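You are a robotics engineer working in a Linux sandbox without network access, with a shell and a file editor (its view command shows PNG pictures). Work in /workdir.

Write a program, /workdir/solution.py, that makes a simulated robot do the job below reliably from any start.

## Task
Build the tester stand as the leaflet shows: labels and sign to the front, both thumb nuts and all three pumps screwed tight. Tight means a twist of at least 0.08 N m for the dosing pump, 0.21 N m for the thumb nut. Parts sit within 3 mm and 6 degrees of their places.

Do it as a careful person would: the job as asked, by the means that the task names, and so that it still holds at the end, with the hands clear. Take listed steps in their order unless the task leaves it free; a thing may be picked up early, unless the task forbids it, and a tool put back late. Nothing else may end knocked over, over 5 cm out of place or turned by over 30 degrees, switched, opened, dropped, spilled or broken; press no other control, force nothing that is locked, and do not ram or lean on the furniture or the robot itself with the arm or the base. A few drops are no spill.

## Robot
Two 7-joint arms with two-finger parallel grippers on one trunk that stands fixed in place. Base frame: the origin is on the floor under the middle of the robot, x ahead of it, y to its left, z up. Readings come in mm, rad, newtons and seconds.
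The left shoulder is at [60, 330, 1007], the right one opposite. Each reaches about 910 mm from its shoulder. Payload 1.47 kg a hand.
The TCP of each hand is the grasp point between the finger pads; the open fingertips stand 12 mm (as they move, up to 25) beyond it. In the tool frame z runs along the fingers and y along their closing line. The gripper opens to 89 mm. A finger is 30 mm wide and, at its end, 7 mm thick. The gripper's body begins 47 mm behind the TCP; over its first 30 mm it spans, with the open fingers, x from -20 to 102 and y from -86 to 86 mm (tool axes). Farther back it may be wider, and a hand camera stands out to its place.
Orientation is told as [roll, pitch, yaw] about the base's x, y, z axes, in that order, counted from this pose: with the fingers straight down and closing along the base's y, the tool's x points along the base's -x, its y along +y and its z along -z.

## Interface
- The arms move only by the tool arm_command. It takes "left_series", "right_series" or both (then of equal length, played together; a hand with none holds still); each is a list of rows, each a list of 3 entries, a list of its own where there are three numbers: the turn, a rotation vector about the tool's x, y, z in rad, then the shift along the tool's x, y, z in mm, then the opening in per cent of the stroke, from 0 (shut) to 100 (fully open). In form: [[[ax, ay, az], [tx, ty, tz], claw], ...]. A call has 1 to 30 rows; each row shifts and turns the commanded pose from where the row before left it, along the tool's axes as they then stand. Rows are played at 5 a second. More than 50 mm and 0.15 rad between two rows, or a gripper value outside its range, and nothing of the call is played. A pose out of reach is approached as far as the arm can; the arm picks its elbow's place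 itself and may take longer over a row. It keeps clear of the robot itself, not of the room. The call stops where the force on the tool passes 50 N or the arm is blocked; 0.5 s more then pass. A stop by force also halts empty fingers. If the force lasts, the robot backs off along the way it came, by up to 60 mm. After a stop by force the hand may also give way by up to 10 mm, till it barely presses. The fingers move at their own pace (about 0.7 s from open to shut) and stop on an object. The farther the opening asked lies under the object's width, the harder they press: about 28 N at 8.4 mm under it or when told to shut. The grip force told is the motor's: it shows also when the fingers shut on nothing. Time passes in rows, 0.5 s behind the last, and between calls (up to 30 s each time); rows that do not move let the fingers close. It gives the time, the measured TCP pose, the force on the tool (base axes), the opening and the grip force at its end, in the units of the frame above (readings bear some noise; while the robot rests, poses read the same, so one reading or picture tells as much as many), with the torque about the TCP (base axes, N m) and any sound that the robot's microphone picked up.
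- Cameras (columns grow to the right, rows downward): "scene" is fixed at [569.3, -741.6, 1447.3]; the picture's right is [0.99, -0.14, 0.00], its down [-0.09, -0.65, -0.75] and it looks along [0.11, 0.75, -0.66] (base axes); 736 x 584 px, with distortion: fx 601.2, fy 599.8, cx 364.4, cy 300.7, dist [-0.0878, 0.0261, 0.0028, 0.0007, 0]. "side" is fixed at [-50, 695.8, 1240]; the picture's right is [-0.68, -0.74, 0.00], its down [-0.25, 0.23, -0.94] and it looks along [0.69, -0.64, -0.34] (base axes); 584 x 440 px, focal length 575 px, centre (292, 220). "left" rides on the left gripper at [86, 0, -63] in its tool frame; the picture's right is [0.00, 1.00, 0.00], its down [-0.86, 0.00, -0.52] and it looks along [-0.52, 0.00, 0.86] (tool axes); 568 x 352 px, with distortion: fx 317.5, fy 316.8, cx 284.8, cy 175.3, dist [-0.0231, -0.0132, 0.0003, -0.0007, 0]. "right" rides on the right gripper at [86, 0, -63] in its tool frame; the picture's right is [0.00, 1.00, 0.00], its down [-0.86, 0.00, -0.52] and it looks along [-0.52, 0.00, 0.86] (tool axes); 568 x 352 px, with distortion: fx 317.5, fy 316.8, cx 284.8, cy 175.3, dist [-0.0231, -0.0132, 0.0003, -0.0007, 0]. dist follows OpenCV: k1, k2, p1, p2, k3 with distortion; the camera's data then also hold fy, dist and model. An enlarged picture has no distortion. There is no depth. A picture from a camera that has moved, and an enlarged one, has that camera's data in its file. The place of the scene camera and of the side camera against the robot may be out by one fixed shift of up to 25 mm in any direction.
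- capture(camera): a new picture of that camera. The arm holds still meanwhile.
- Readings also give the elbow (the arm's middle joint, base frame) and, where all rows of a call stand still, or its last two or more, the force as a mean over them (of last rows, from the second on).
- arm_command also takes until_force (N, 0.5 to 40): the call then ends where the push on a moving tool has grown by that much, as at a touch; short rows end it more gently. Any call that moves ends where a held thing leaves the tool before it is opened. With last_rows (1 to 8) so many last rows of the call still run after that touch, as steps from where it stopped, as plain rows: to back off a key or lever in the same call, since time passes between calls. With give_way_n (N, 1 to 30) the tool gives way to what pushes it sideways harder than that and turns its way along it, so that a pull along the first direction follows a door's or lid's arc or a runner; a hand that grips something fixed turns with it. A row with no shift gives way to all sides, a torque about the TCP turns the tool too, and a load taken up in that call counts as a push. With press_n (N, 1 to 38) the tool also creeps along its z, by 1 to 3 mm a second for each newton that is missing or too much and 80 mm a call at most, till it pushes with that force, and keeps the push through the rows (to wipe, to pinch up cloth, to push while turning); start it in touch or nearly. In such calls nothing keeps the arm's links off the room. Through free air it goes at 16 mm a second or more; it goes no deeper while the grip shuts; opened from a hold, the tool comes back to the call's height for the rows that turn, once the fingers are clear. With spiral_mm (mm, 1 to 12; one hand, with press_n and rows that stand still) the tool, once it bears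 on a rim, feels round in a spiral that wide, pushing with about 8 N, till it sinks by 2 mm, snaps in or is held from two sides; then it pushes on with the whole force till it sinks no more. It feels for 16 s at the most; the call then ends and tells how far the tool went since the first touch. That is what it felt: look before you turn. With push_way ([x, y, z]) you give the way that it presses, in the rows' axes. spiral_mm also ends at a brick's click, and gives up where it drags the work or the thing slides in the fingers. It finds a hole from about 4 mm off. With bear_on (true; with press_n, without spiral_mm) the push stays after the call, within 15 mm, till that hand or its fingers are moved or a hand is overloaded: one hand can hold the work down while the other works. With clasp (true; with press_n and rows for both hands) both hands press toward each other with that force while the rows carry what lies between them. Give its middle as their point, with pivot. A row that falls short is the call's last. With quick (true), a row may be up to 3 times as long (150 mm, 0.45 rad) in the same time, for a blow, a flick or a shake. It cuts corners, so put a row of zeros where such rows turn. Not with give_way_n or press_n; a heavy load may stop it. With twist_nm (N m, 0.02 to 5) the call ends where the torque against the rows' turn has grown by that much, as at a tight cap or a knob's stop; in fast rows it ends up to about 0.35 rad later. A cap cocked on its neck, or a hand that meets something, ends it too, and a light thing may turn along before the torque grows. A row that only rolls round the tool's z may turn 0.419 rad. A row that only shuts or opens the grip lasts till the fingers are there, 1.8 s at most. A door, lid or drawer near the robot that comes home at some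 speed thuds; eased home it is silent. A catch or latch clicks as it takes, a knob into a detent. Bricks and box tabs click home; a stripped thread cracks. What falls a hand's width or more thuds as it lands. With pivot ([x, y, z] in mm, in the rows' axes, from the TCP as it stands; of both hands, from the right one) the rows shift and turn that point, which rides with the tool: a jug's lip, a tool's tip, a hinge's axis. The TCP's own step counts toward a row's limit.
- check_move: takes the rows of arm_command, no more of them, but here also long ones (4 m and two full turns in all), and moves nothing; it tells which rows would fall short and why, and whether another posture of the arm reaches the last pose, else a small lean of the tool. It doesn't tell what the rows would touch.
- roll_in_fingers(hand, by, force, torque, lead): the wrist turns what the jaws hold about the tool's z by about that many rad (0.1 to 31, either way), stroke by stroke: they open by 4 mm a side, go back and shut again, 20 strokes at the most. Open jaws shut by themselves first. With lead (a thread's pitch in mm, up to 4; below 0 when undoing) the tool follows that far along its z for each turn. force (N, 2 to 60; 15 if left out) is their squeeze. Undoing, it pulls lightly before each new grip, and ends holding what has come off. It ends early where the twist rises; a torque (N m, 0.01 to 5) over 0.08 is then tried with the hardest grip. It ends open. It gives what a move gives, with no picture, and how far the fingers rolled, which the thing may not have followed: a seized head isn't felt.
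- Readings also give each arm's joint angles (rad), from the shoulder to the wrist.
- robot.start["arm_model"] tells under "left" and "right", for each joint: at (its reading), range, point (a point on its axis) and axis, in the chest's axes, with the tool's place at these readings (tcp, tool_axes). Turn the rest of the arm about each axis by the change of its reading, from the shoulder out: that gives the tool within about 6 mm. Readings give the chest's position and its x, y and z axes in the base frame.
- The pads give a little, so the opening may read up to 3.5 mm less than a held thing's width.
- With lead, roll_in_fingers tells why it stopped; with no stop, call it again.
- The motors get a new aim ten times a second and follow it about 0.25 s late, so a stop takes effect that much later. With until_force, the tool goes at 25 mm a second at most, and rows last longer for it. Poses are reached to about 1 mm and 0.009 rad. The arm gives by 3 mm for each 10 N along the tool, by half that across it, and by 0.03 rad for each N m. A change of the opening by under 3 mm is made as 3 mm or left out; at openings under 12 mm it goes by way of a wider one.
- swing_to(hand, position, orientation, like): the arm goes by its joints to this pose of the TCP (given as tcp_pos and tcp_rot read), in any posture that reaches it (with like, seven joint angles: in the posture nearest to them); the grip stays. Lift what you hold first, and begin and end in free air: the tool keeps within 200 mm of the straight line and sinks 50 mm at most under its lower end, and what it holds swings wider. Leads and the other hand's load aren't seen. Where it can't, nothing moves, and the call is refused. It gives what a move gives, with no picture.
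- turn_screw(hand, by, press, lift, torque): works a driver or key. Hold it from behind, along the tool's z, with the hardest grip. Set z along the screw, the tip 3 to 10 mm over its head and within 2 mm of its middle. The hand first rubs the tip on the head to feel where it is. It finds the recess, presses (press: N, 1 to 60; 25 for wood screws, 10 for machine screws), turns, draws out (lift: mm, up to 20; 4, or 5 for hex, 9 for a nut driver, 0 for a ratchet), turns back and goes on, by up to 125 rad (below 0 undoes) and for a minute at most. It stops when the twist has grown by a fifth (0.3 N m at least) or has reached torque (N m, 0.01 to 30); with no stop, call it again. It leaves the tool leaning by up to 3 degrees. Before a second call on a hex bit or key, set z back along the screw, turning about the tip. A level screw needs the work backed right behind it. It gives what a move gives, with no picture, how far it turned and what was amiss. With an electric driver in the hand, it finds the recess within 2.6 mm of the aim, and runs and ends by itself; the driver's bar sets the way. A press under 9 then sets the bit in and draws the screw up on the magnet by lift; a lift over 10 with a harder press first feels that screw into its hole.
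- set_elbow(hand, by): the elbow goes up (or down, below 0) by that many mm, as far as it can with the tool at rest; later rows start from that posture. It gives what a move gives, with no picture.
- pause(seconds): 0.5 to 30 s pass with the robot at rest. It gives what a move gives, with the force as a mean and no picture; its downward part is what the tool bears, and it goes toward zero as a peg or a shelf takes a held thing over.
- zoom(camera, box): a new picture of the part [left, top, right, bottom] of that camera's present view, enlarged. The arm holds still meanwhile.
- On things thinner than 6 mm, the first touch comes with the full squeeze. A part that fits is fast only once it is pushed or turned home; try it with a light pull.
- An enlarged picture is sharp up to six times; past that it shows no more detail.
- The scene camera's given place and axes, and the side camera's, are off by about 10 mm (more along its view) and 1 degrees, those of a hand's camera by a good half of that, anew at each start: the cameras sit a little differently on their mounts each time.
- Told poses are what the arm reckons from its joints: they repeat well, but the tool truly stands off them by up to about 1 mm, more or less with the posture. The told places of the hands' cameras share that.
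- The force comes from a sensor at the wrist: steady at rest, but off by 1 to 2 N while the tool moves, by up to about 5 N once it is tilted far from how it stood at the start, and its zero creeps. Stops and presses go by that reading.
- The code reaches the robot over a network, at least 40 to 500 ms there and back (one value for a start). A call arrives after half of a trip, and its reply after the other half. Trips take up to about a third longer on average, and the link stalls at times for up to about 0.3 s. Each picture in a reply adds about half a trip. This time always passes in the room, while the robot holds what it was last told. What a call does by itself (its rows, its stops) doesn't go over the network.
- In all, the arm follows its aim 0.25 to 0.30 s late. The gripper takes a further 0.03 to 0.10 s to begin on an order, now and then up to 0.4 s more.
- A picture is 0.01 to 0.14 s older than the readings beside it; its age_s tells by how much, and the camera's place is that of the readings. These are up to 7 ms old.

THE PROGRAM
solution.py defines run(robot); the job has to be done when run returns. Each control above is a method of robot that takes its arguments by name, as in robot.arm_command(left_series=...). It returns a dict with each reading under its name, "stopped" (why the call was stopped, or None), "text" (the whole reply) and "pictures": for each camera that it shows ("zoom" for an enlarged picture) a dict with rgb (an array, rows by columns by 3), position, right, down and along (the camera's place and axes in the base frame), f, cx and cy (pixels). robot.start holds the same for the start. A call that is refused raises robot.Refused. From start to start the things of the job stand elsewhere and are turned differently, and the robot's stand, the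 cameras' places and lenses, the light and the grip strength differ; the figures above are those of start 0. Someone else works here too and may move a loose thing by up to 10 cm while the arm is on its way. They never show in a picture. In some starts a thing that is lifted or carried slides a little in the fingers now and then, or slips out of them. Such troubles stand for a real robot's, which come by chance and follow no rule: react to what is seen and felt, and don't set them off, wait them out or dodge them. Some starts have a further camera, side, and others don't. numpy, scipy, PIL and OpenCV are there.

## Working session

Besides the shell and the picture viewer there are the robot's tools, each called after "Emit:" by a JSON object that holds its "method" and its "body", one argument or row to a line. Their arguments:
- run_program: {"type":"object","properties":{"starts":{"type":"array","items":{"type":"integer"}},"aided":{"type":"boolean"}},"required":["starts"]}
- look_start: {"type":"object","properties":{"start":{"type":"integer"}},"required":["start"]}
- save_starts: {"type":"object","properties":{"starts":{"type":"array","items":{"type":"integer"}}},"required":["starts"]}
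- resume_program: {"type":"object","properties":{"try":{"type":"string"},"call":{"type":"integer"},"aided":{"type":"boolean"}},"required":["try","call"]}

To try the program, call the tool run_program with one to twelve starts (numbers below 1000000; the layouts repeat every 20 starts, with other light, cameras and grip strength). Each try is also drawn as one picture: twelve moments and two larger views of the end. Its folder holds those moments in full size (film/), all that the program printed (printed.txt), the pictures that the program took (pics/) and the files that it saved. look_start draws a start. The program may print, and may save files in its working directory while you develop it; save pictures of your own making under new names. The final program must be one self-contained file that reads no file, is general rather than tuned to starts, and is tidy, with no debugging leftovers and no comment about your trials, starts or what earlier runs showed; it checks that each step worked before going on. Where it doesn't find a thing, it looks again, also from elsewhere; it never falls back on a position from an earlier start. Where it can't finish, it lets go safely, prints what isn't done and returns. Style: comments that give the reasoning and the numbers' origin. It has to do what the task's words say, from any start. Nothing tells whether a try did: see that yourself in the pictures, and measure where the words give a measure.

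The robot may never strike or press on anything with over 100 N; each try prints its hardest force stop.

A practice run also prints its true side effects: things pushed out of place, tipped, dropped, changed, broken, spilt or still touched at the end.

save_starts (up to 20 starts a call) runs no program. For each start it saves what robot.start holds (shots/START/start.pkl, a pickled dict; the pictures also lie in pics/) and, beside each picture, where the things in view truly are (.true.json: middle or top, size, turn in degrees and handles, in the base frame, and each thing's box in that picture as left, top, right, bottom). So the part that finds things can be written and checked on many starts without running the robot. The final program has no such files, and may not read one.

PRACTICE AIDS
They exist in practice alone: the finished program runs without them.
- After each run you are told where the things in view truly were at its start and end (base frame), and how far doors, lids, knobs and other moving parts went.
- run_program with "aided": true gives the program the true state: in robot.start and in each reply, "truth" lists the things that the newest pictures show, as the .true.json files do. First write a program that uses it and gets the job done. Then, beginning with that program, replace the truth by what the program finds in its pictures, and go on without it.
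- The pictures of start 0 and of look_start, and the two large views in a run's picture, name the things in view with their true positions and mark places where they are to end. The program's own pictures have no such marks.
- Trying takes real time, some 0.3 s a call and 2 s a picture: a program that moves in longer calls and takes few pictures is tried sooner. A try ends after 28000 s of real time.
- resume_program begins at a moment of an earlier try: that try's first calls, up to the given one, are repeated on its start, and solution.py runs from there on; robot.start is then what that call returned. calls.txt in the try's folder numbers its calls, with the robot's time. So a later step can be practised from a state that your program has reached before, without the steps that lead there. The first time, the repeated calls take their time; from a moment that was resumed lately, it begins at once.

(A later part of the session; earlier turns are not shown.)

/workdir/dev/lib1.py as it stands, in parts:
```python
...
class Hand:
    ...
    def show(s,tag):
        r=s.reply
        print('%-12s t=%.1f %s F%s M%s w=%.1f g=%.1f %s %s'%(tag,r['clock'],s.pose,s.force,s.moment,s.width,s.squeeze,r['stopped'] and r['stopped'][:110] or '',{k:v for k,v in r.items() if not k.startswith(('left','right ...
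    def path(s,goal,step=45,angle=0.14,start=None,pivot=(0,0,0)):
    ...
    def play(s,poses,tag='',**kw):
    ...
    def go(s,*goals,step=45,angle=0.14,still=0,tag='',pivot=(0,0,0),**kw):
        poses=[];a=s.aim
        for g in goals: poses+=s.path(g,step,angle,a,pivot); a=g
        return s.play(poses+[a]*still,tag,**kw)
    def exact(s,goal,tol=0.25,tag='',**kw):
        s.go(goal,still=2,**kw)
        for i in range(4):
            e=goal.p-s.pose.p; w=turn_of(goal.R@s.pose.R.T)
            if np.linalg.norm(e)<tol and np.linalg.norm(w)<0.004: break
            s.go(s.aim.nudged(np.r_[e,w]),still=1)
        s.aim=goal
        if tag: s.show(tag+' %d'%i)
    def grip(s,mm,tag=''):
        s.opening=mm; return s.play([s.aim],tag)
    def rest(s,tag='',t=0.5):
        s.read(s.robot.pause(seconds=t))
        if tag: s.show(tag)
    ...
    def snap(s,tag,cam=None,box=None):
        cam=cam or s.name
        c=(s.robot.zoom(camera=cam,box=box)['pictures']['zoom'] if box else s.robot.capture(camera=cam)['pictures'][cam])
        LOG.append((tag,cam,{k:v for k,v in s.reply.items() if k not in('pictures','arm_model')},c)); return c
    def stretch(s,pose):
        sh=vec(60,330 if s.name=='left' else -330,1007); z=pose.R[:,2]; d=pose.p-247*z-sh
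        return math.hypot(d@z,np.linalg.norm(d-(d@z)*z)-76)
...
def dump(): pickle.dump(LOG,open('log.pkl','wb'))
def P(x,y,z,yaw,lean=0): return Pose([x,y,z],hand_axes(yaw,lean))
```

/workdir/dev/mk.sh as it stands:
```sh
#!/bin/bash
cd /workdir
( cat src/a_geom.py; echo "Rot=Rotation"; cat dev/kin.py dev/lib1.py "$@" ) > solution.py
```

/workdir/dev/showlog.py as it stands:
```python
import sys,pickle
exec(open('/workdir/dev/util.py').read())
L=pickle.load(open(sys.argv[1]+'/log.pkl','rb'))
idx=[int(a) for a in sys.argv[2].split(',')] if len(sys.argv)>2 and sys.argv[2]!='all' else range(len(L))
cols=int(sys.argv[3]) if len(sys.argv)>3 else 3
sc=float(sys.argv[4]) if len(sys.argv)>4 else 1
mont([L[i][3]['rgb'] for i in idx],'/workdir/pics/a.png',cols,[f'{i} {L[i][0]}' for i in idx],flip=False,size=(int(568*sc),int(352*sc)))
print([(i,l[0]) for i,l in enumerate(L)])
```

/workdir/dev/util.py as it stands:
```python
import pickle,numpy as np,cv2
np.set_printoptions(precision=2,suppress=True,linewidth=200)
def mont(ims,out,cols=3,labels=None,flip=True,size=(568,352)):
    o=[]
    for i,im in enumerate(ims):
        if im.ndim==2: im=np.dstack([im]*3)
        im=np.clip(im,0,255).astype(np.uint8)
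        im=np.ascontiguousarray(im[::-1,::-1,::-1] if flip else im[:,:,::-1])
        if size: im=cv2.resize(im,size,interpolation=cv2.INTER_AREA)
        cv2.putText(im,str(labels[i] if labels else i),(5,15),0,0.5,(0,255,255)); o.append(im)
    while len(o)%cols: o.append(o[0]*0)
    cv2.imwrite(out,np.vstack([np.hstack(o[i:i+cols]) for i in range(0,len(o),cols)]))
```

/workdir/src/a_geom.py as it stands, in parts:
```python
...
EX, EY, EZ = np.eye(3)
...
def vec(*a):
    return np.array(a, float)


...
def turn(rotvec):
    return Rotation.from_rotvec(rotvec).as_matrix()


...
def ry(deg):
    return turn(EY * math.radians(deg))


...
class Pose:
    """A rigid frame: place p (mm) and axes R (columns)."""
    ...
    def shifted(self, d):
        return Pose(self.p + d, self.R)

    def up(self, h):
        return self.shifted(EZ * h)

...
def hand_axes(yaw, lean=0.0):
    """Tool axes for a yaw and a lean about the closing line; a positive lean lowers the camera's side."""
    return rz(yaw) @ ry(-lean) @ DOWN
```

View /workdir/pics/a.png

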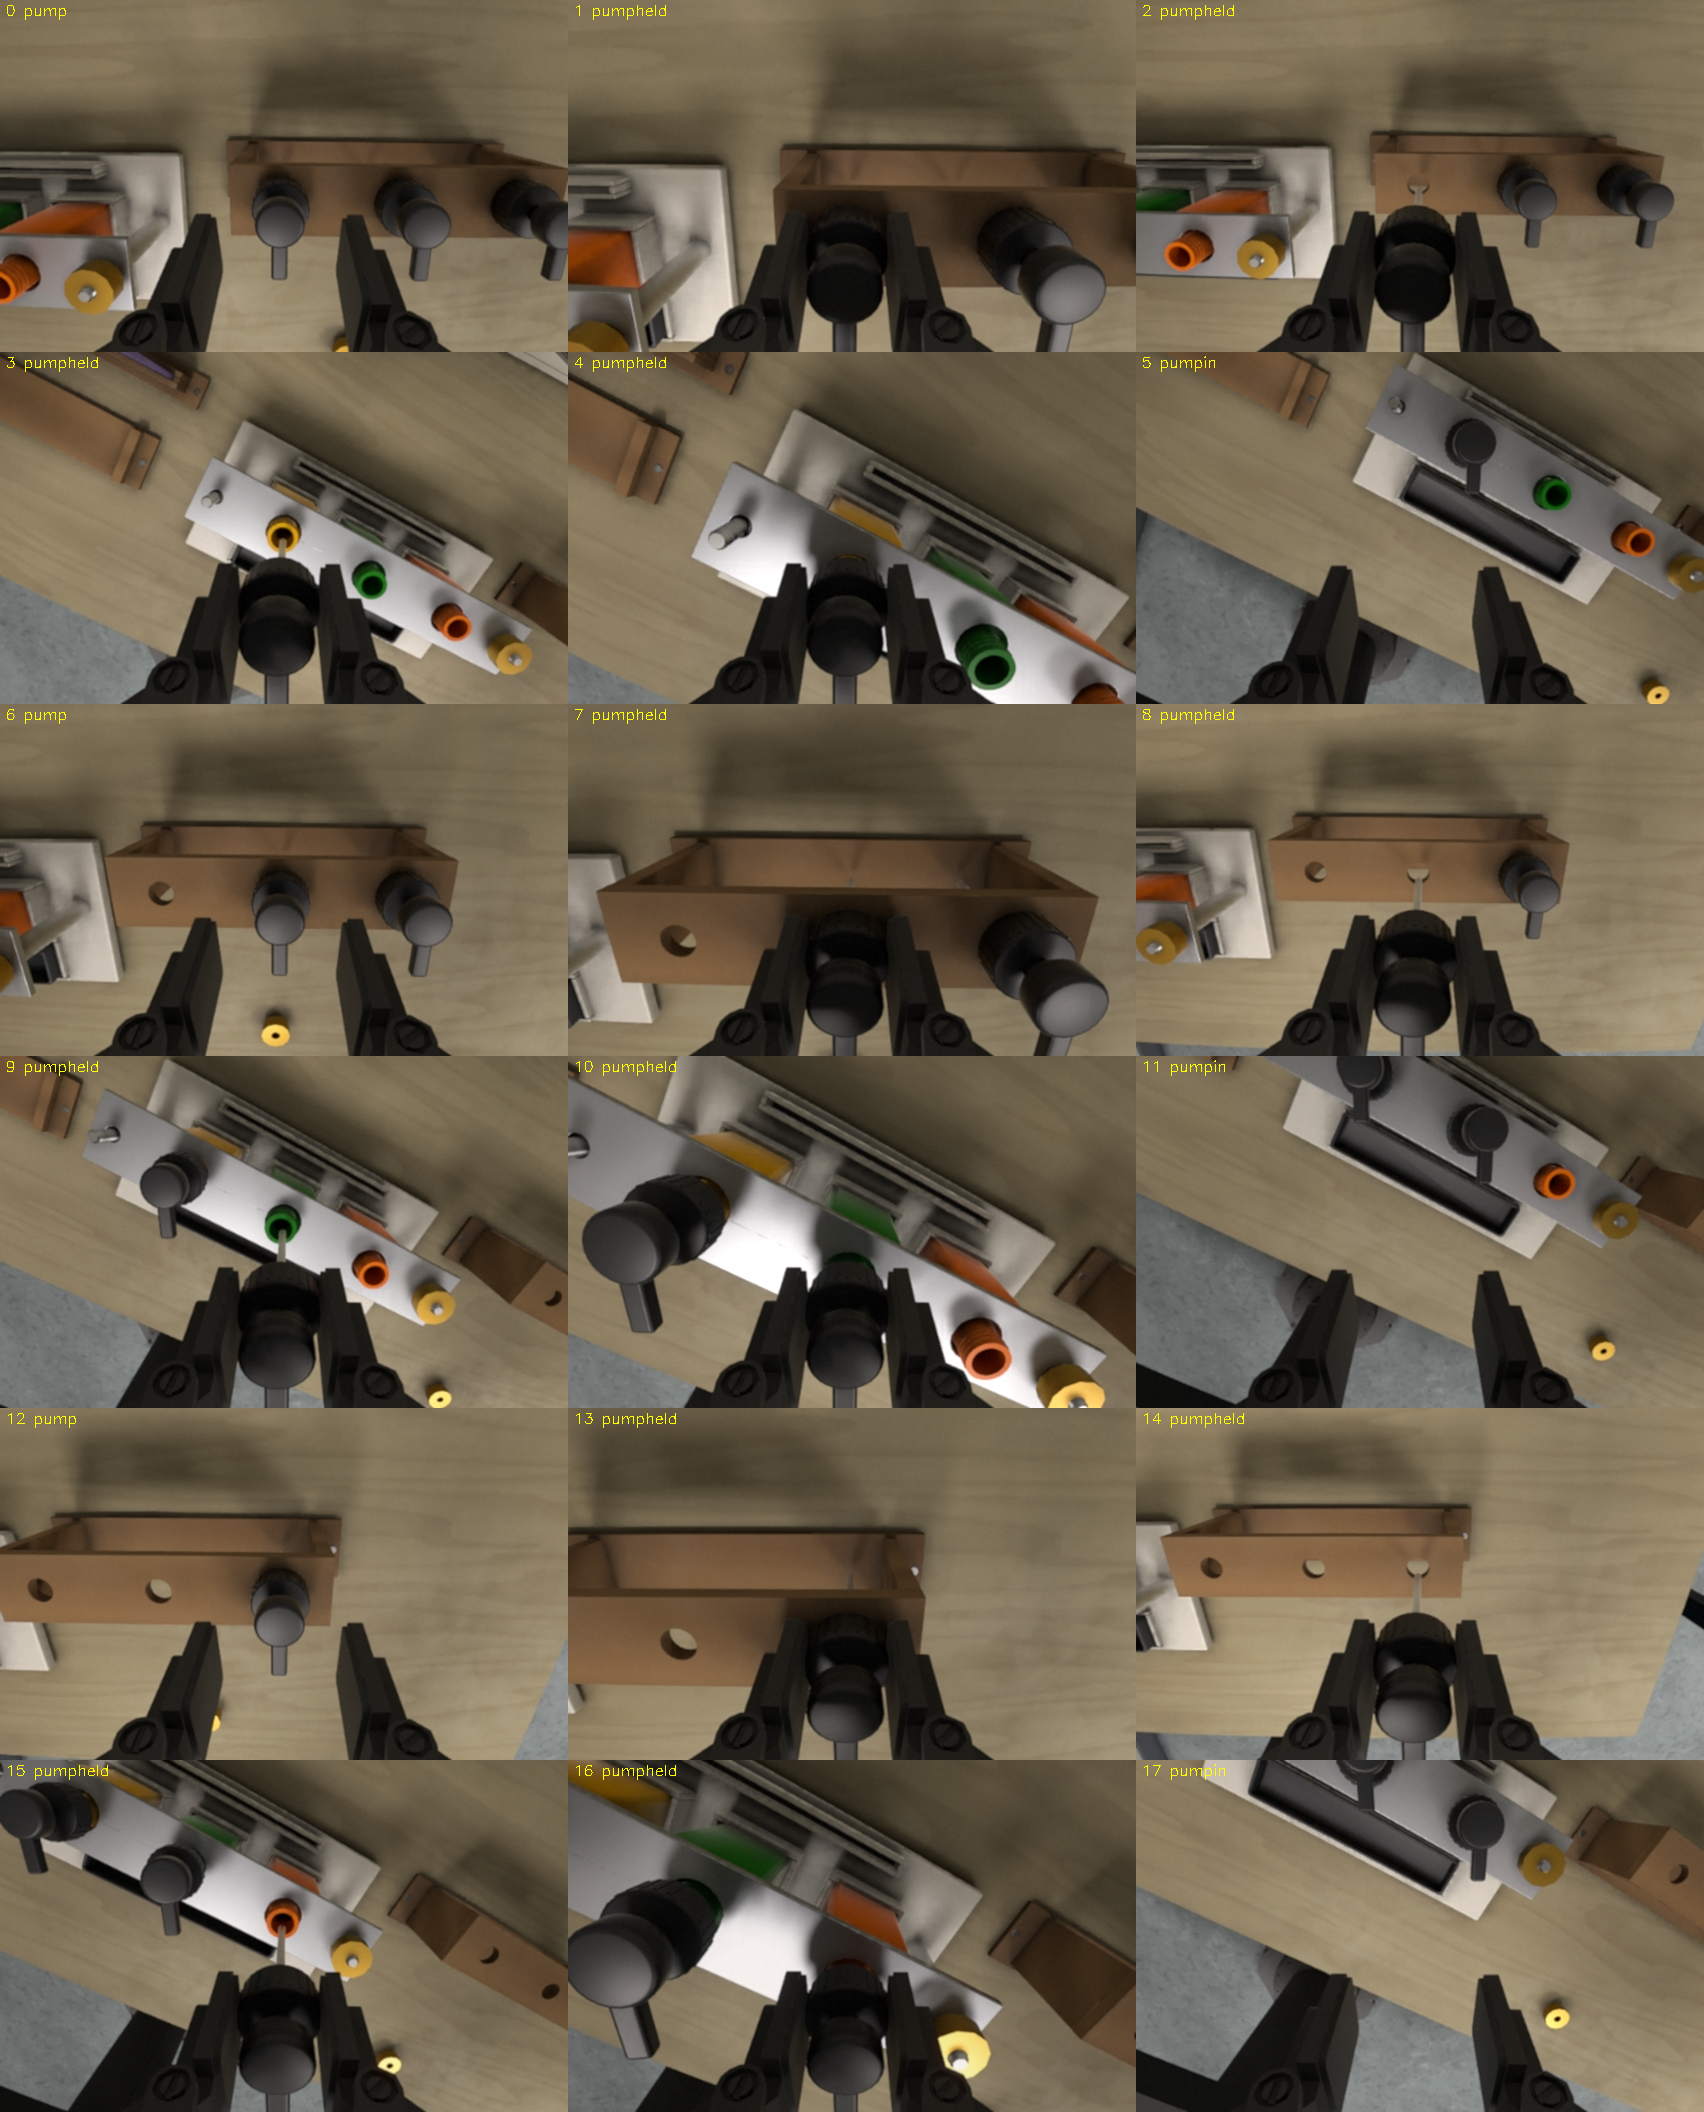

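```bash
cd /workdir && sed -i "s/k not in('text','stopped','clock','pictures')/k not in('text','stopped','clock','pictures','truth','taken')/; s/r\['stopped'\]\[:110\]/r['stopped'][:70]/" dev/lib1.py; cat > dev/e12.py <<'E'
def run(robot):
    L,R=Hand(robot,'left'),Hand(robot,'right'); L.rest(); R.rest(); L.opening=60;R.opening=42
    def roll(a,tag,step=0.2,still=0,**kw):
        n=math.ceil(abs(a)/step); ps=[R.aim@Pose(R=turn(EZ*a*(i+1)/n)) for i in range(n)]
        return R.play(ps+ps[-1:]*still,tag,**kw)
    z=880; noz=28-180
    for k in range(9):
        R.go(P(710.5,-72.5,z+40,noz if k==0 else -150)); R.go(P(710.5,-72.5,z+40,noz if k==0 else -62)); R.go(R.aim.up(-40),still=2); 
        R.grip(10,'grip'); done=False
        for j in range(1 if k==0 else 2):
            r=roll(math.pi/2,'fwd',press_n=3,twist_nm=0.09)
            if r['stopped']: done=True; break
        if done: break
        z=R.pose.p[2]
        R.grip(42); R.go(R.aim.up(40))
    print(r['stopped'])
    R.rest('rest')
    for k in range(14):
        r=roll(0.05,'fine',still=2)
        if 'sound' in r['text']: print([l for l in r['text'].split('\n') if 'sound' in l])
    R.grip(42,'open'); R.go(R.aim.up(60)); R.snap('end'); dump()
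E
dev/mk.sh dev/e12.py; tail -1 runs/015_start0/calls.txt
```

```text
261 461.4 s capture
```

Emit:
{"method": "resume_program", "body": {
  "try": "015_start0",
  "call": 261
}}

```text
start 0: the program ran to its end; ended at 571 s after 64 calls; force stops 0; side effects: none; picture: runs/016_start0/film.png
truly, at the start (base frame, mm): tester bottle middle [586.0, 307.0, 792.0], turned -70.0 degrees; tester bottle middle [567.0, 406.0, 792.0], turned -103.0 degrees; tester bottle middle [568.0, 216.0, 792.0], turned -81.0 degrees; locking plate middle [685.0, 330.0, 758.0], turned -90.0 degrees; drip tray middle [638.0, -281.0, 749.0], turned -87.0 degrees; tester sign middle [770.0, 290.0, 841.0], turned -90.0 degrees; dosing pump middle [748.0, -230.0, 812.0], turned -90.0 degrees; dosing pump middle [748.0, -300.0, 812.0], turned -90.0 degrees; dosing pump middle [748.0, -370.0, 812.0], turned -90.0 degrees; thumb nut middle [558.0, -235.0, 748.0], turned -74.0 degrees; thumb nut middle [586.0, -297.0, 748.0], turned -90.0 degrees
truly, at the end (base frame, mm): tester bottle middle [711.0, 71.0, 806.0], turned -90.0 degrees; tester bottle middle [710.0, 0.0, 806.0], turned -90.0 degrees; tester bottle middle [710.0, -72.0, 806.0], turned -91.0 degrees; locking plate middle [711.0, -1.0, 839.0], turned -90.0 degrees; drip tray middle [659.0, -1.0, 763.0], turned -90.0 degrees; tester sign middle [770.0, 290.0, 841.0], turned -90.0 degrees; dosing pump middle [705.0, 68.0, 833.0], turned -62.0 degrees; dosing pump middle [703.0, -2.0, 837.0], turned -61.0 degrees; dosing pump middle [704.0, -75.0, 827.0], turned -63.0 degrees; thumb nut middle [710.0, -126.0, 850.0], turned 37.0 degrees; thumb nut middle [574.0, -294.0, 748.0], turned -89.0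 degrees; tester stand base middle [700.0, 0.0, 801.0], turned -90.0 degrees; leaflet middle [1039.0, -78.0, 873.0], turned -84.0 degrees
.2, tilt 0.4) F[-1.8 -1.1  4.2] M[-0.03  0.04  0.03] w=38.3 g=20.2  
fwd          t=536.2 (711.1, -72.4, 891.2; yaw 118.8, tilt 0.3) F[3.6 3.7 2.4] M[ 0.03 -0.05  0.04] w=28.1 g=20.2  
grip         t=547.7 (710.6, -75.0, 890.2; yaw -62.6, tilt 0.1) F[0.2 0.4 0.1] M[ 0.04 -0.04  0.03] w=23.5 g=28.4  
fwd          t=549.7 (708.8, -74.0, 889.5; yaw -120.9, tilt 0.3) F[-0.6  0.9  0.3] M[-0.03 -0.01 -0.1 ] w=23.5 g=27.5 stopped in row 7 (right hand): the torque grew by the amount asked; th 
stopped in row 7 (right hand): the torque grew by the amount asked; the commanded pose is now the measured one
rest         t=550.8 (708.8, -74.0, 889.5; yaw -120.8, tilt 0.3) F[-0.5  0.4  0.2] M[-0.04 -0.02 -0.11] w=23.5 g=27.9  
fine         t=552.0 (708.9, -73.8, 889.5; yaw -123.4, tilt 0.1) F[0.  0.4 0.1] M[ 0.   -0.03  0.04] w=23.5 g=28.4  
fine         t=553.5 (708.6, -73.8, 889.5; yaw -126.0, tilt 0.3) F[-0.2  0.3  0. ] M[-0.04  0.    0.14] w=23.5 g=27.8  
fine         t=554.7 (708.5, -73.7, 889.5; yaw -128.7, tilt 0.2) F[-0.4  0.1  0.1] M[0.01 0.   0.15] w=23.5 g=27.9  
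fine         t=556.0 (708.9, -73.7, 889.5; yaw -131.5, tilt 0.4) F[-2.1  0.5  0.3] M[-0.01  0.09  0.25] w=23.5 g=28.0  
fine         t=557.2 (708.8, -73.7, 889.5; yaw -134.3, tilt 0.3) F[-1.   0.3  0.3] M[0.   0.01 0.28] w=23.5 g=27.8  
fine         t=558.5 (708.6, -73.5, 889.5; yaw -137.3, tilt 0.4) F[-0.5  0.3  0.1] M[-0.01  0.02  0.22] w=23.5 g=27.6  
fine         t=559.7 (708.7, -73.6, 889.5; yaw -140.2, tilt 0.5) F[-1.7  1.7  0.1] M[0.02 0.08 0.28] w=23.5 g=27.5  
fine         t=561.0 (709.1, -73.7, 889.7; yaw -143.1, tilt 0.3) F[-1.3  1.   0.4] M[-0.01  0.12  0.21] w=23.5 g=28.2  
fine         t=562.2 (709.1, -73.7, 889.7; yaw -145.8, tilt 0.2) F[-0.7  0.4  0.1] M[-0.01  0.02  0.28] w=23.5 g=27.7  
fine         t=563.5 (708.9, -73.6, 889.7; yaw -148.7, tilt 0.3) F[-1.   0.3  0.3] M[-0.01 -0.02  0.24] w=23.5 g=27.3  
fine         t=564.7 (708.5, -73.7, 889.7; yaw -151.6, tilt 0.2) F[-0.8  1.6  0.2] M[ 0.04 -0.01  0.28] w=23.5 g=27.7  
fine         t=566.0 (709.2, -73.8, 889.8; yaw -154.2, tilt 0.4) F[-1.4  1.1  0.1] M[0.02 0.03 0.23] w=23.5 g=28.2  
fine         t=567.2 (709.1, -73.8, 889.8; yaw -157.4, tilt 0.4) F[-0.7  0.5  0. ] M[0.02 0.02 0.25] w=23.5 g=28.6  
fine         t=568.5 (708.9, -73.6, 889.8; yaw -160.2, tilt 0.3) F[-0.8  0.6  0.1] M[-0.07 -0.02  0.25] w=23.5 g=27.7  
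open         t=569.5 (708.9, -73.7, 889.8; yaw -160.7, tilt 0.3) F[0.  0.1 0. ] M[-0.03  0.    0.02] w=42.1 g=0.0
```

```bash
cd /workdir && cut -c1-200 runs/016_start0/printed.txt | head -24
```

```text
grip         t=469.7 (710.4, -72.2, 879.5; yaw -152.0, tilt 0.2) F[-0.2  0.2  0.1] M[-0.02  0.    0.02] w=30.8 g=28.1  
fwd          t=471.9 (710.3, -72.3, 878.7; yaw 117.8, tilt 0.0) F[-0.4  0.   2.9] M[-0.04  0.09  0.05] w=30.8 g=28.3  
grip         t=483.5 (710.5, -72.4, 876.9; yaw -61.9, tilt 0.3) F[0.2 0.3 0.2] M[-0.03  0.01  0.03] w=30.8 g=27.6  
fwd          t=485.9 (710.0, -72.5, 875.9; yaw -152.0, tilt 0.3) F[-1.4  0.6  3. ] M[0.09 0.06 0.04] w=30.8 g=27.4  
fwd          t=488.1 (710.7, -71.8, 875.2; yaw 118.1, tilt 0.0) F[0.1 2.2 1.6] M[ 0.09 -0.03  0.  ] w=30.8 g=28.3  
grip         t=499.7 (710.0, -73.2, 873.4; yaw -61.9, tilt 0.1) F[0.2 0.4 0.2] M[-0.05  0.04  0.01] w=30.8 g=28.1  
fwd          t=502.0 (709.6, -72.9, 872.5; yaw -152.1, tilt 0.3) F[-1.2  0.5  2.8] M[0.12 0.09 0.03] w=30.8 g=27.8  
fwd          t=504.2 (709.9, -71.9, 871.8; yaw 118.0, tilt 0.3) F[-0.5  2.   3.2] M[ 0.15 -0.01  0.03] w=30.8 g=27.7  
grip         t=514.5 (710.8, -73.9, 870.0; yaw -61.9, tilt 0.3) F[0.1 0.4 0.5] M[-0.02  0.01  0.02] w=30.8 g=27.7  
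fwd          t=517.2 (709.2, -72.7, 869.5; yaw -152.0, tilt 0.6) F[-2.9  1.1  3.4] M[0.12 0.19 0.03] w=30.8 g=28.0  
fwd          t=519.4 (710.4, -71.7, 868.7; yaw 117.7, tilt 0.4) F[-1.5  4.   1.8] M[ 0.18 -0.07  0.04] w=30.8 g=28.0  
grip         t=531.7 (713.1, -73.5, 889.2; yaw -61.6, tilt 1.1) F[ 1.   1.  25.6] M[-0.16  0.43  0.  ] w=39.2 g=20.3  
fwd          t=533.9 (710.0, -75.1, 889.1; yaw -151.2, tilt 0.4) F[-1.8 -1.1  4.2] M[-0.03  0.04  0.03] w=38.3 g=20.2  
fwd          t=536.2 (711.1, -72.4, 891.2; yaw 118.8, tilt 0.3) F[3.6 3.7 2.4] M[ 0.03 -0.05  0.04] w=28.1 g=20.2  
grip         t=547.7 (710.6, -75.0, 890.2; yaw -62.6, tilt 0.1) F[0.2 0.4 0.1] M[ 0.04 -0.04  0.03] w=23.5 g=28.4  
fwd          t=549.7 (708.8, -74.0, 889.5; yaw -120.9, tilt 0.3) F[-0.6  0.9  0.3] M[-0.03 -0.01 -0.1 ] w=23.5 g=27.5 stopped in row 7 (right hand): the torque grew by the amount asked; th 
stopped in row 7 (right hand): the torque grew by the amount asked; the commanded pose is now the measured one
rest         t=550.8 (708.8, -74.0, 889.5; yaw -120.8, tilt 0.3) F[-0.5  0.4  0.2] M[-0.04 -0.02 -0.11] w=23.5 g=27.9  
fine         t=552.0 (708.9, -73.8, 889.5; yaw -123.4, tilt 0.1) F[0.  0.4 0.1] M[ 0.   -0.03  0.04] w=23.5 g=28.4  
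fine         t=553.5 (708.6, -73.8, 889.5; yaw -126.0, tilt 0.3) F[-0.2  0.3  0. ] M[-0.04  0.    0.14] w=23.5 g=27.8  
fine         t=554.7 (708.5, -73.7, 889.5; yaw -128.7, tilt 0.2) F[-0.4  0.1  0.1] M[0.01 0.   0.15] w=23.5 g=27.9  
fine         t=556.0 (708.9, -73.7, 889.5; yaw -131.5, tilt 0.4) F[-2.1  0.5  0.3] M[-0.01  0.09  0.25] w=23.5 g=28.0  
fine         t=557.2 (708.8, -73.7, 889.5; yaw -134.3, tilt 0.3) F[-1.   0.3  0.3] M[0.   0.01 0.28] w=23.5 g=27.8  
fine         t=558.5 (708.6, -73.5, 889.5; yaw -137.3, tilt 0.4) F[-0.5  0.3  0.1] M[-0.01  0.02  0.22] w=23.5 g=27.6  
```

```bash
cd /workdir && cat > dev/e13.py <<'E'
def run(robot):
    L,R=Hand(robot,'left'),Hand(robot,'right'); L.rest(); R.rest(); L.opening=60;R.opening=44
    def roll(a,tag,step=0.2,still=0,**kw):
        n=math.ceil(abs(a)/step); ps=[R.aim@Pose(R=turn(EZ*a*(i+1)/n)) for i in range(n)]
        return R.play(ps+ps[-1:]*still,tag,**kw)
    T=turn(vec(0.453,-0.891,0)*math.radians(4))
    def at(z,yaw): return Pose([710,0,z],T@hand_axes(yaw))@Pose([0,0,-16])
    z=864; 
    for k in range(7):
        R.go(at(z+48,-150)); R.go(at(z+48,-151 if k==0 else -61)) if 0 else None
        y=-151 if k==0 else -61
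        T2=turn(vec(0.453,-0.891,0)*math.radians(9))
        R.go(Pose(at(z+48,y).p,T2@hand_axes(y))); R.exact(at(z,y),tol=0.5)
        R.grip(10,'grip'); done=False
        for j in range(1 if k==0 else 2):
            r=roll(math.pi/2,'fwd',press_n=4,twist_nm=0.09)
            if r['stopped']: done=True; break
        if done: break
        z=R.pose([0,0,16])[2]
        R.grip(44); R.go(Pose(R.aim.p+[0,0,48],T2@hand_axes(-241)))
    R.rest('rest')
    for k in range(6):
        r=roll(0.05,'fine',still=2)
        if 'sound' in r['text']: print([l for l in r['text'].split('\n') if 'sound' in l])
    R.grip(44,'open'); R.go(R.aim.shifted([-10,-5,60])); R.snap('end'); R.go(P(520,-330,1000,-180))
    T=Pose([770,290,746]); G=Pose([0,0,190-30+24],hand_axes(90,-15))
    L.opening=30; L.go(P(600,330,1050,130),(T@G).shifted([-60,0,90]),(T@G).up(60),still=1,tag='above'); L.snap('sign'); L.exact(T@G,tag='at sign'); L.grip(0,'gripped'); L.snap('signheld')
    L.go(L.aim.up(45),step=15,still=2,tag='lifted');L.snap('signheld')
    dump()
E
sed -i 's/R.go(at(z+48,-150)); R.go(at(z+48,-151 if k==0 else -61)) if 0 else None/R.go(P(705,-3,z+64,-150,-9))/' dev/e13.py
dev/mk.sh dev/e13.py
```

```text
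(no output)
```

Emit:
{"method": "resume_program", "body": {
  "try": "015_start0",
  "call": 261
}}

```text
start 0: the program ran to its end; ended at 556 s after 62 calls; force stops 0; side effects: ts sign is still touched; picture: runs/017_start0/film.png
truly, at the start (base frame, mm): tester bottle middle [586.0, 307.0, 792.0], turned -70.0 degrees; tester bottle middle [567.0, 406.0, 792.0], turned -103.0 degrees; tester bottle middle [568.0, 216.0, 792.0], turned -81.0 degrees; locking plate middle [685.0, 330.0, 758.0], turned -90.0 degrees; drip tray middle [638.0, -281.0, 749.0], turned -87.0 degrees; tester sign middle [770.0, 290.0, 841.0], turned -90.0 degrees; dosing pump middle [748.0, -230.0, 812.0], turned -90.0 degrees; dosing pump middle [748.0, -300.0, 812.0], turned -90.0 degrees; dosing pump middle [748.0, -370.0, 812.0], turned -90.0 degrees; thumb nut middle [558.0, -235.0, 748.0], turned -74.0 degrees; thumb nut middle [586.0, -297.0, 748.0], turned -90.0 degrees
truly, at the end (base frame, mm): tester bottle middle [711.0, 71.0, 806.0], turned -90.0 degrees; tester bottle middle [710.0, -1.0, 806.0], turned -90.0 degrees; tester bottle middle [711.0, -73.0, 806.0], turned -90.0 degrees; locking plate middle [711.0, -1.0, 839.0], turned -90.0 degrees; drip tray middle [659.0, -1.0, 763.0], turned -90.0 degrees; tester sign middle [765.0, 291.0, 842.0], turned -90.0 degrees; dosing pump middle [705.0, 68.0, 833.0], turned -62.0 degrees; dosing pump middle [715.0, 4.0, 829.0], turned 132.0 degrees; dosing pump middle [705.0, -76.0, 833.0], turned -62.0 degrees; thumb nut middle [710.0, -126.0, 850.0], turned 37.0 degrees; thumb nut middle [574.0, -294.0, 748.0], turned -89.0 degrees; tester stand base middle [700.0, 0.0, 801.0], turned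 -90.0 degrees
118.8, tilt 3.4) F[-0.8 -0.2  3.5] M[-0.22  0.28  0.04] w=31.3 g=27.6  
grip         t=487.2 (708.8, -1.1, 873.5; yaw -61.2, tilt 3.9) F[-0.5  0.4  0.4] M[-0.09  0.09  0.03] w=31.3 g=27.6  
fwd          t=489.7 (709.3, -0.9, 872.3; yaw -151.5, tilt 4.1) F[-1.4  0.2  3.2] M[-0.14  0.01  0.02] w=30.5 g=28.0  
fwd          t=492.6 (708.3, -1.7, 871.1; yaw 118.7, tilt 3.6) F[2.5 1.3 3.2] M[-0.26  0.4   0.04] w=30.8 g=27.8  
grip         t=507.5 (708.6, -0.5, 871.1; yaw -61.4, tilt 3.9) F[-1.   0.1  0.8] M[-0.01  0.12  0.01] w=31.3 g=27.7  
fwd          t=509.8 (709.3, -0.7, 869.6; yaw -151.4, tilt 4.4) F[-1.6 -1.   3.3] M[-0.21  0.03  0.01] w=30.5 g=27.6  
fwd          t=512.0 (708.3, -2.3, 868.6; yaw 118.4, tilt 3.7) F[2.1 0.8 3.2] M[-0.3   0.46  0.03] w=30.8 g=27.8  
grip         t=525.1 (708.4, -0.7, 868.2; yaw -61.2, tilt 3.7) F[-0.6 -0.2  0.3] M[-0.07  0.05 -0.01] w=30.8 g=28.3  
fwd          t=526.9 (708.0, -1.4, 867.9; yaw -107.0, tilt 3.6) F[-0.2  0.8  0.4] M[-0.03  0.05 -0.03] w=30.8 g=27.8 stopped in row 5 (right hand): the torque grew by the amount asked; th 
rest         t=528.0 (708.1, -1.6, 867.9; yaw -107.0, tilt 3.6) F[-1.4  1.2  0.3] M[ 0.05  0.07 -0.02] w=30.8 g=27.7  
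fine         t=529.3 (708.9, -2.2, 868.0; yaw -109.5, tilt 3.5) F[-0.4 -0.1  0.2] M[-0.02  0.09  0.02] w=30.8 g=28.0  
fine         t=530.7 (708.7, -2.1, 868.0; yaw -112.3, tilt 3.4) F[-0.2  0.4  0.3] M[-0.01  0.02  0.03] w=30.8 g=28.1  
fine         t=532.0 (708.1, -2.2, 867.8; yaw -115.1, tilt 3.8) F[0.2 0.3 0.3] M[-0.07  0.07 -0.01] w=30.5 g=27.9  
fine         t=533.2 (708.6, -2.0, 867.7; yaw -118.1, tilt 3.4) F[-1.   0.8  0.3] M[0.01 0.14 0.03] w=30.5 g=28.0  
fine         t=534.5 (708.6, -2.3, 867.8; yaw -120.8, tilt 3.4) F[-0.8  0.8  0.1] M[0.03 0.18 0.01] w=30.5 g=27.6  
fine         t=535.7 (708.4, -2.5, 867.8; yaw -123.7, tilt 3.6) F[-0.4 -0.3  0.6] M[-0.07  0.07  0.03] w=30.5 g=27.6  
open         t=536.8 (708.3, -2.4, 867.8; yaw -124.1, tilt 3.7) F[-0.1  0.   0. ] M[-0.01  0.    0.01] w=44.3 g=0.1  
above        t=544.2 (740.5, 289.9, 1003.5; yaw 89.9, tilt 15.1) F[ 0.5 -0.2 -0.6] M[ 0.03  0.06 -0.02] w=29.7 g=0.0  
at sign 3    t=549.3 (762.9, 287.6, 929.5; yaw 89.8, tilt 14.7) F[ 5.7 -5.4  6.1] M[ 0.1   0.09 -0.01] w=34.3 g=3.2  
gripped      t=555.0 (763.1, 288.9, 929.8; yaw 89.7, tilt 14.9) F[ 7.1 -5.2  6.2] M[ 0.09  0.13 -0.03] w=33.2 g=17.7  
lifted       t=556.0 (761.4, 290.2, 930.7; yaw 89.7, tilt 14.8) F[10.7 -3.3 -0.8] M[ 0.06  0.15 -0.05] w=33.2 g=16.9
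```

```bash
cd /workdir && cut -c1-200 runs/017_start0/printed.txt | head -12; python dev/showlog.py runs/017_start0 all 2
```

```text
grip         t=468.9 (708.7, -0.6, 879.7; yaw -151.0, tilt 3.9) F[ 0.   0.4 -0.1] M[-0.07  0.01  0.02] w=31.3 g=28.1  
fwd          t=471.7 (707.4, 0.1, 873.7; yaw 118.8, tilt 3.4) F[-0.8 -0.2  3.5] M[-0.22  0.28  0.04] w=31.3 g=27.6  
grip         t=487.2 (708.8, -1.1, 873.5; yaw -61.2, tilt 3.9) F[-0.5  0.4  0.4] M[-0.09  0.09  0.03] w=31.3 g=27.6  
fwd          t=489.7 (709.3, -0.9, 872.3; yaw -151.5, tilt 4.1) F[-1.4  0.2  3.2] M[-0.14  0.01  0.02] w=30.5 g=28.0  
fwd          t=492.6 (708.3, -1.7, 871.1; yaw 118.7, tilt 3.6) F[2.5 1.3 3.2] M[-0.26  0.4   0.04] w=30.8 g=27.8  
grip         t=507.5 (708.6, -0.5, 871.1; yaw -61.4, tilt 3.9) F[-1.   0.1  0.8] M[-0.01  0.12  0.01] w=31.3 g=27.7  
fwd          t=509.8 (709.3, -0.7, 869.6; yaw -151.4, tilt 4.4) F[-1.6 -1.   3.3] M[-0.21  0.03  0.01] w=30.5 g=27.6  
fwd          t=512.0 (708.3, -2.3, 868.6; yaw 118.4, tilt 3.7) F[2.1 0.8 3.2] M[-0.3   0.46  0.03] w=30.8 g=27.8  
grip         t=525.1 (708.4, -0.7, 868.2; yaw -61.2, tilt 3.7) F[-0.6 -0.2  0.3] M[-0.07  0.05 -0.01] w=30.8 g=28.3  
fwd          t=526.9 (708.0, -1.4, 867.9; yaw -107.0, tilt 3.6) F[-0.2  0.8  0.4] M[-0.03  0.05 -0.03] w=30.8 g=27.8 stopped in row 5 (right hand): the torque grew by the amount asked; th 
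rest         t=528.0 (708.1, -1.6, 867.9; yaw -107.0, tilt 3.6) F[-1.4  1.2  0.3] M[ 0.05  0.07 -0.02] w=30.8 g=27.7  
fine         t=529.3 (708.9, -2.2, 868.0; yaw -109.5, tilt 3.5) F[-0.4 -0.1  0.2] M[-0.02  0.09  0.02] w=30.8 g=28.0  
[(0, 'end'), (1, 'sign'), (2, 'signheld'), (3, 'signheld')]
```

View /workdir/pics/a.png

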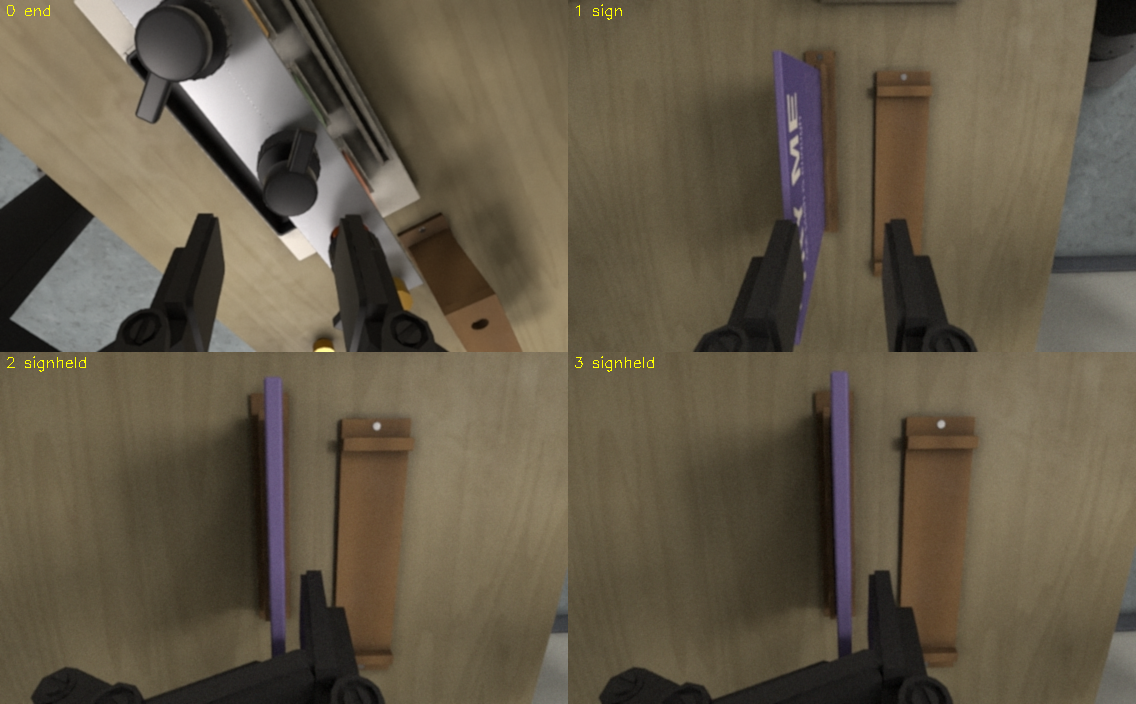

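```bash
cd /workdir && cat > dev/e14.py <<'E'
def run(robot):
    L,R=Hand(robot,'left'),Hand(robot,'right'); L.rest(); R.rest(); L.opening=44;R.opening=44
    R.go(P(520,-330,1000,-180))
    # portrait of the right gripper
    R.go(P(520,-120,960,-180)); L.go(P(500,250,960,150,-20),P(500,130,900,90,-90),step=40,tag='portrait')
    for yaw,w in ((-180,88.8),(-90,88.8),(-90,44),(-90,0)):
        R.opening=w; R.go(P(520,-120,900,yaw),still=4); L.rest(); L.snap('portrait')
    L.go(P(500,250,960,150,-20)); R.go(P(520,-330,1000,-180))
    H=L
    def roll(a,tag,step=0.2,still=0,**kw):
        n=math.ceil(abs(a)/step); ps=[H.aim@Pose(R=turn(EZ*a*(i+1)/n)) for i in range(n)]
        return H.play(ps+ps[-1:]*still,tag,**kw)
    z=879; X,Y=710.5,71.5
    for k in range(6):
        y=208 if k==0 else 253
        H.go(P(X,Y,z+44,170,-5),P(X,Y,z+44,y)); H.exact(P(X,Y,z,y),tol=0.5)
        H.grip(10,'grip'); 
        r=roll(math.pi*(0.75 if k==0 else 1),'fwd',press_n=4,twist_nm=0.12)
        if r['stopped']: break
        z=H.pose.p[2]
        H.grip(44); H.go(H.aim.up(44))
    H.rest('rest')
    for k in range(10):
        r=roll(0.04,'fine',still=2)
    H.grip(44,'open'); H.go(H.aim.up(60)); H.snap('end'); H.go(P(560,250,1000,150))
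    T=Pose([770,290,746]); G=Pose([0,-5,190-3],hand_axes(90,-50)); 
    def S(t,h=0): return T.up(h)@Pose(R=ry(-t))@G
    print([round(L.stretch(g)) for g in (S(2.5),S(4,20),S(5,35),S(4)@Pose([0,0,-45]))])
    L.opening=36; pre=Pose(S(2.5).p,S(4).R)@Pose([0,0,-45]); L.go(pre.shifted([-60,0,20]),pre,still=1,tag='above'); L.snap('sign'); L.exact(S(2.5),tag='at sign'); L.grip(0,'gripped'); L.snap('signheld')
    for h,t in ((10,2.8),(20,3.3),(30,4),(40,5)):
        L.go(S(t,h),step=5,still=2,tag='lift');
    L.snap('signheld')
    T=Pose([757,0,754])
    L.go(L.aim.shifted([-20,0,0]),S(4,35).shifted([0,290,0]),S(3,35),step=30,tag='over');  L.exact(S(1.5,20),tag='hover'); L.snap('signheld')
    L.go(S(0.8,10),S(0,-2),step=2,until_force=4,tag='down'); L.rest('rest'); L.snap('signheld')
    L.grip(24,'open'); L.go(L.aim@Pose([0,0,-45]),tag='off'); L.snap('signin')
    dump()
E
dev/mk.sh dev/e14.py
```

```text
(no output)
```

Emit:
{"method": "resume_program", "body": {
  "try": "015_start0",
  "call": 261
}}

```text
start 0: the program ran to its end; ended at 629 s after 105 calls; force stops 4, the hardest at 67 N; side effects: none; picture: runs/018_start0/film.png
truly, at the start (base frame, mm): tester bottle middle [586.0, 307.0, 792.0], turned -70.0 degrees; tester bottle middle [567.0, 406.0, 792.0], turned -103.0 degrees; tester bottle middle [568.0, 216.0, 792.0], turned -81.0 degrees; locking plate middle [685.0, 330.0, 758.0], turned -90.0 degrees; drip tray middle [638.0, -281.0, 749.0], turned -87.0 degrees; tester sign middle [770.0, 290.0, 841.0], turned -90.0 degrees; dosing pump middle [748.0, -230.0, 812.0], turned -90.0 degrees; dosing pump middle [748.0, -300.0, 812.0], turned -90.0 degrees; dosing pump middle [748.0, -370.0, 812.0], turned -90.0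 degrees; thumb nut middle [558.0, -235.0, 748.0], turned -74.0 degrees; thumb nut middle [586.0, -297.0, 748.0], turned -90.0 degrees
truly, at the end (base frame, mm): tester bottle middle [710.0, 72.0, 806.0], turned -91.0 degrees; tester bottle middle [710.0, 0.0, 806.0], turned -90.0 degrees; tester bottle middle [711.0, -73.0, 806.0], turned -90.0 degrees; locking plate middle [711.0, -1.0, 839.0], turned -90.0 degrees; drip tray middle [659.0, -1.0, 763.0], turned -90.0 degrees; tester sign middle [770.0, 288.0, 843.0], turned -90.0 degrees; dosing pump middle [704.0, 69.0, 827.0], turned -64.0 degrees; dosing pump middle [703.0, -2.0, 837.0], turned -61.0 degrees; dosing pump middle [705.0, -76.0, 833.0], turned -62.0 degrees; thumb nut middle [710.0, -126.0, 850.0], turned 37.0 degrees; thumb nut middle [574.0, -294.0, 748.0], turned -89.0 degrees; tester stand base middle [700.0, 0.0, 801.0], turned -90.0 degrees; leaflet middle [1039.0, -78.0, 873.0], turned -84.0 degrees
 F[0.2 0.1 0. ] M[0.11 0.08 0.15] w=30.5 g=27.8  
fine         t=587.9 (709.7, 71.9, 872.7; yaw -165.0, tilt 0.2) F[0.  0.3 0.1] M[0.17 0.1  0.11] w=30.5 g=27.7  
fine         t=589.1 (710.3, 71.6, 872.8; yaw -167.0, tilt 0.1) F[0.5 1.6 0.3] M[0.17 0.08 0.21] w=30.5 g=27.7  
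fine         t=590.3 (710.0, 71.6, 872.8; yaw -169.2, tilt 0.2) F[-0.7  0.6  0.1] M[0.07 0.07 0.39] w=30.8 g=27.6  
open         t=591.4 (710.0, 71.5, 872.9; yaw -169.7, tilt 0.2) F[ 0.5 -0.5  0. ] M[0.08 0.08 0.01] w=44.3 g=0.2  
[641, 634, 631, 642]
above        t=599.0 (758.3, 319.5, 960.4; yaw 90.2, tilt 50.1) F[ 1.1  1.2 -1.3] M[-0.23  0.08 -0.15] w=36.5 g=0.1  
at sign 3    t=605.6 (761.7, 285.3, 932.5; yaw 90.2, tilt 50.0) F[ 0.7  1.  -1.2] M[-0.2   0.05 -0.11] w=36.5 g=0.0  
gripped      t=606.8 (765.2, 285.0, 932.5; yaw 90.6, tilt 50.0) F[18.9 -0.7 -1.3] M[-0.19  0.24 -0.03] w=4.3 g=26.3  
lift         t=608.7 (765.0, 285.1, 932.6; yaw 90.7, tilt 50.0) F[ 25.2  -0.1 -12.9] M[-0.31  0.19 -0.05] w=4.3 g=25.9  
lift         t=610.3 (764.7, 285.3, 933.0; yaw 90.8, tilt 49.9) F[ 36.9  -1.4 -21.8] M[-0.21  0.08 -0.12] w=4.3 g=26.4  
lift         t=612.0 (764.8, 285.6, 933.3; yaw 90.8, tilt 50.0) F[ 43.   -1.  -22.7] M[-0.16  0.03 -0.01] w=4.1 g=25.9  
lift         t=612.9 (765.1, 285.7, 933.8; yaw 90.8, tilt 49.8) F[17.1  1.  -2.8] M[-0.12  0.28 -0.28] w=4.3 g=25.9 stopped in row 2 (left hand): the force on the tool passed its limit a {'stops so far': '1, the hardest at 56 N'}
over         t=614.5 (765.1, 285.6, 933.8; yaw 90.8, tilt 50.0) F[15.6  0.9 -1.5] M[-0.3   0.44 -0.38] w=4.9 g=26.3 stopped in row 2 (left hand): the force on the tool passed its limit a {'stops so far': '2, the hardest at 67 N'}
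hover 3      t=621.3 (752.0, -4.1, 962.2; yaw 90.2, tilt 50.1) F[ 0.8  1.  -1.3] M[-0.22  0.06 -0.11] w=0.0 g=22.7  {'stops so far': '4, the hardest at 67 N'}
down         t=624.8 (757.0, -4.6, 939.6; yaw 89.6, tilt 49.8) F[ 0.5  1.1 -1.3] M[-0.23  0.04 -0.08] w=0.0 g=22.5  {'stops so far': '4, the hardest at 67 N'}
rest         t=625.9 (757.0, -4.5, 940.1; yaw 89.7, tilt 49.9) F[ 0.6  1.  -1.4] M[-0.21  0.04 -0.09] w=0.0 g=22.9  {'stops so far': '4, the hardest at 67 N'}
open         t=627.3 (756.9, -4.5, 940.0; yaw 90.1, tilt 49.9) F[ 0.7  0.8 -1.5] M[-0.21  0.05 -0.1 ] w=24.0 g=0.2  {'stops so far': '4, the hardest at 67 N'}
off          t=628.4 (756.6, 29.3, 968.8; yaw 89.9, tilt 49.9) F[ 0.6  0.6 -1.5] M[-0.2   0.05 -0.1 ] w=24.0 g=0.1  {'stops so far': '4, the hardest at 67 N'}
```

```bash
cd /workdir && cut -c1-200 runs/018_start0/printed.txt | head -18; python dev/showlog.py runs/018_start0 all 3
```

```text
portrait     t=473.0 (500.0, 129.9, 900.5; yaw 89.8, tilt 89.9) F[ 0.6  2.1 -2.3] M[-0.29  0.   -0.13] w=43.5 g=0.1  
grip         t=504.8 (710.6, 71.2, 878.8; yaw -152.1, tilt 0.0) F[0.3 0.  0.2] M[0.04 0.08 0.01] w=30.8 g=28.1  
fwd          t=507.9 (710.7, 71.3, 877.6; yaw 72.8, tilt 0.3) F[ 0.  -0.1  3.5] M[0.15 0.2  0.02] w=30.8 g=27.8  
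grip         t=523.2 (710.5, 71.4, 877.9; yaw -107.3, tilt 0.1) F[ 0.5 -0.5 -0.1] M[0.04 0.01 0.  ] w=30.8 g=27.6  
fwd          t=527.0 (710.3, 71.7, 876.4; yaw 72.8, tilt 0.1) F[ 0.4 -0.3  3.6] M[0.09 0.19 0.03] w=30.8 g=28.2  
grip         t=541.0 (711.1, 71.6, 876.4; yaw -107.0, tilt 0.3) F[ 0.3 -0.2  0.6] M[0.12 0.04 0.01] w=30.8 g=28.0  
fwd          t=544.9 (709.9, 71.9, 874.8; yaw 72.9, tilt 0.2) F[-0.3  0.3  4.1] M[0.11 0.22 0.01] w=30.8 g=28.1  
grip         t=558.3 (710.5, 71.7, 875.0; yaw -107.1, tilt 0.1) F[ 0.2 -0.6 -0.2] M[0.09 0.06 0.01] w=30.8 g=27.8  
fwd          t=562.2 (710.7, 71.9, 873.6; yaw 72.8, tilt 0.3) F[-0.5  0.8  3.6] M[0.11 0.21 0.02] w=30.8 g=28.0  
grip         t=575.1 (710.6, 71.2, 873.2; yaw -107.1, tilt 0.2) F[ 0.2 -0.5 -0.1] M[0.09 0.04 0.  ] w=30.8 g=27.5  
fwd          t=576.8 (710.0, 71.5, 872.9; yaw -147.2, tilt 0.3) F[-0.4  0.5  0.6] M[ 0.1   0.08 -0.12] w=30.8 g=27.6 stopped in row 5 (left hand): the torque grew by the amount asked; the 
rest         t=577.9 (710.0, 71.5, 872.9; yaw -147.2, tilt 0.3) F[-0.8  0.7  0.4] M[ 0.11  0.07 -0.14] w=30.8 g=28.0  
fine         t=579.1 (710.2, 71.3, 872.9; yaw -149.2, tilt 0.3) F[ 0.3 -0.1  0.1] M[0.06 0.03 0.01] w=30.8 g=27.6  
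fine         t=580.4 (709.9, 71.4, 872.9; yaw -151.3, tilt 0.2) F[ 0.  -0.1  0.1] M[0.05 0.06 0.15] w=30.8 g=27.9  
fine         t=581.6 (709.9, 71.4, 872.9; yaw -153.5, tilt 0.2) F[ 0.3 -0.3  0. ] M[0.07 0.09 0.13] w=30.8 g=27.5  
fine         t=582.9 (710.0, 71.7, 872.9; yaw -155.6, tilt 0.3) F[ 0.2 -0.3  0. ] M[0.06 0.08 0.25] w=30.8 g=28.0  
fine         t=584.1 (710.0, 71.8, 872.8; yaw -158.1, tilt 0.3) F[ 0.3 -0.3  0. ] M[0.09 0.09 0.2 ] w=30.8 g=27.8  
fine         t=585.4 (709.9, 71.6, 872.9; yaw -160.3, tilt 0.1) F[-1.5  0.5  0.4] M[0.13 0.19 0.16] w=30.8 g=28.4  
[(0, 'portrait'), (1, 'portrait'), (2, 'portrait'), (3, 'portrait'), (4, 'end'), (5, 'sign'), (6, 'signheld'), (7, 'signheld'), (8, 'signheld'), (9, 'signheld'), (10, 'signin')]
```

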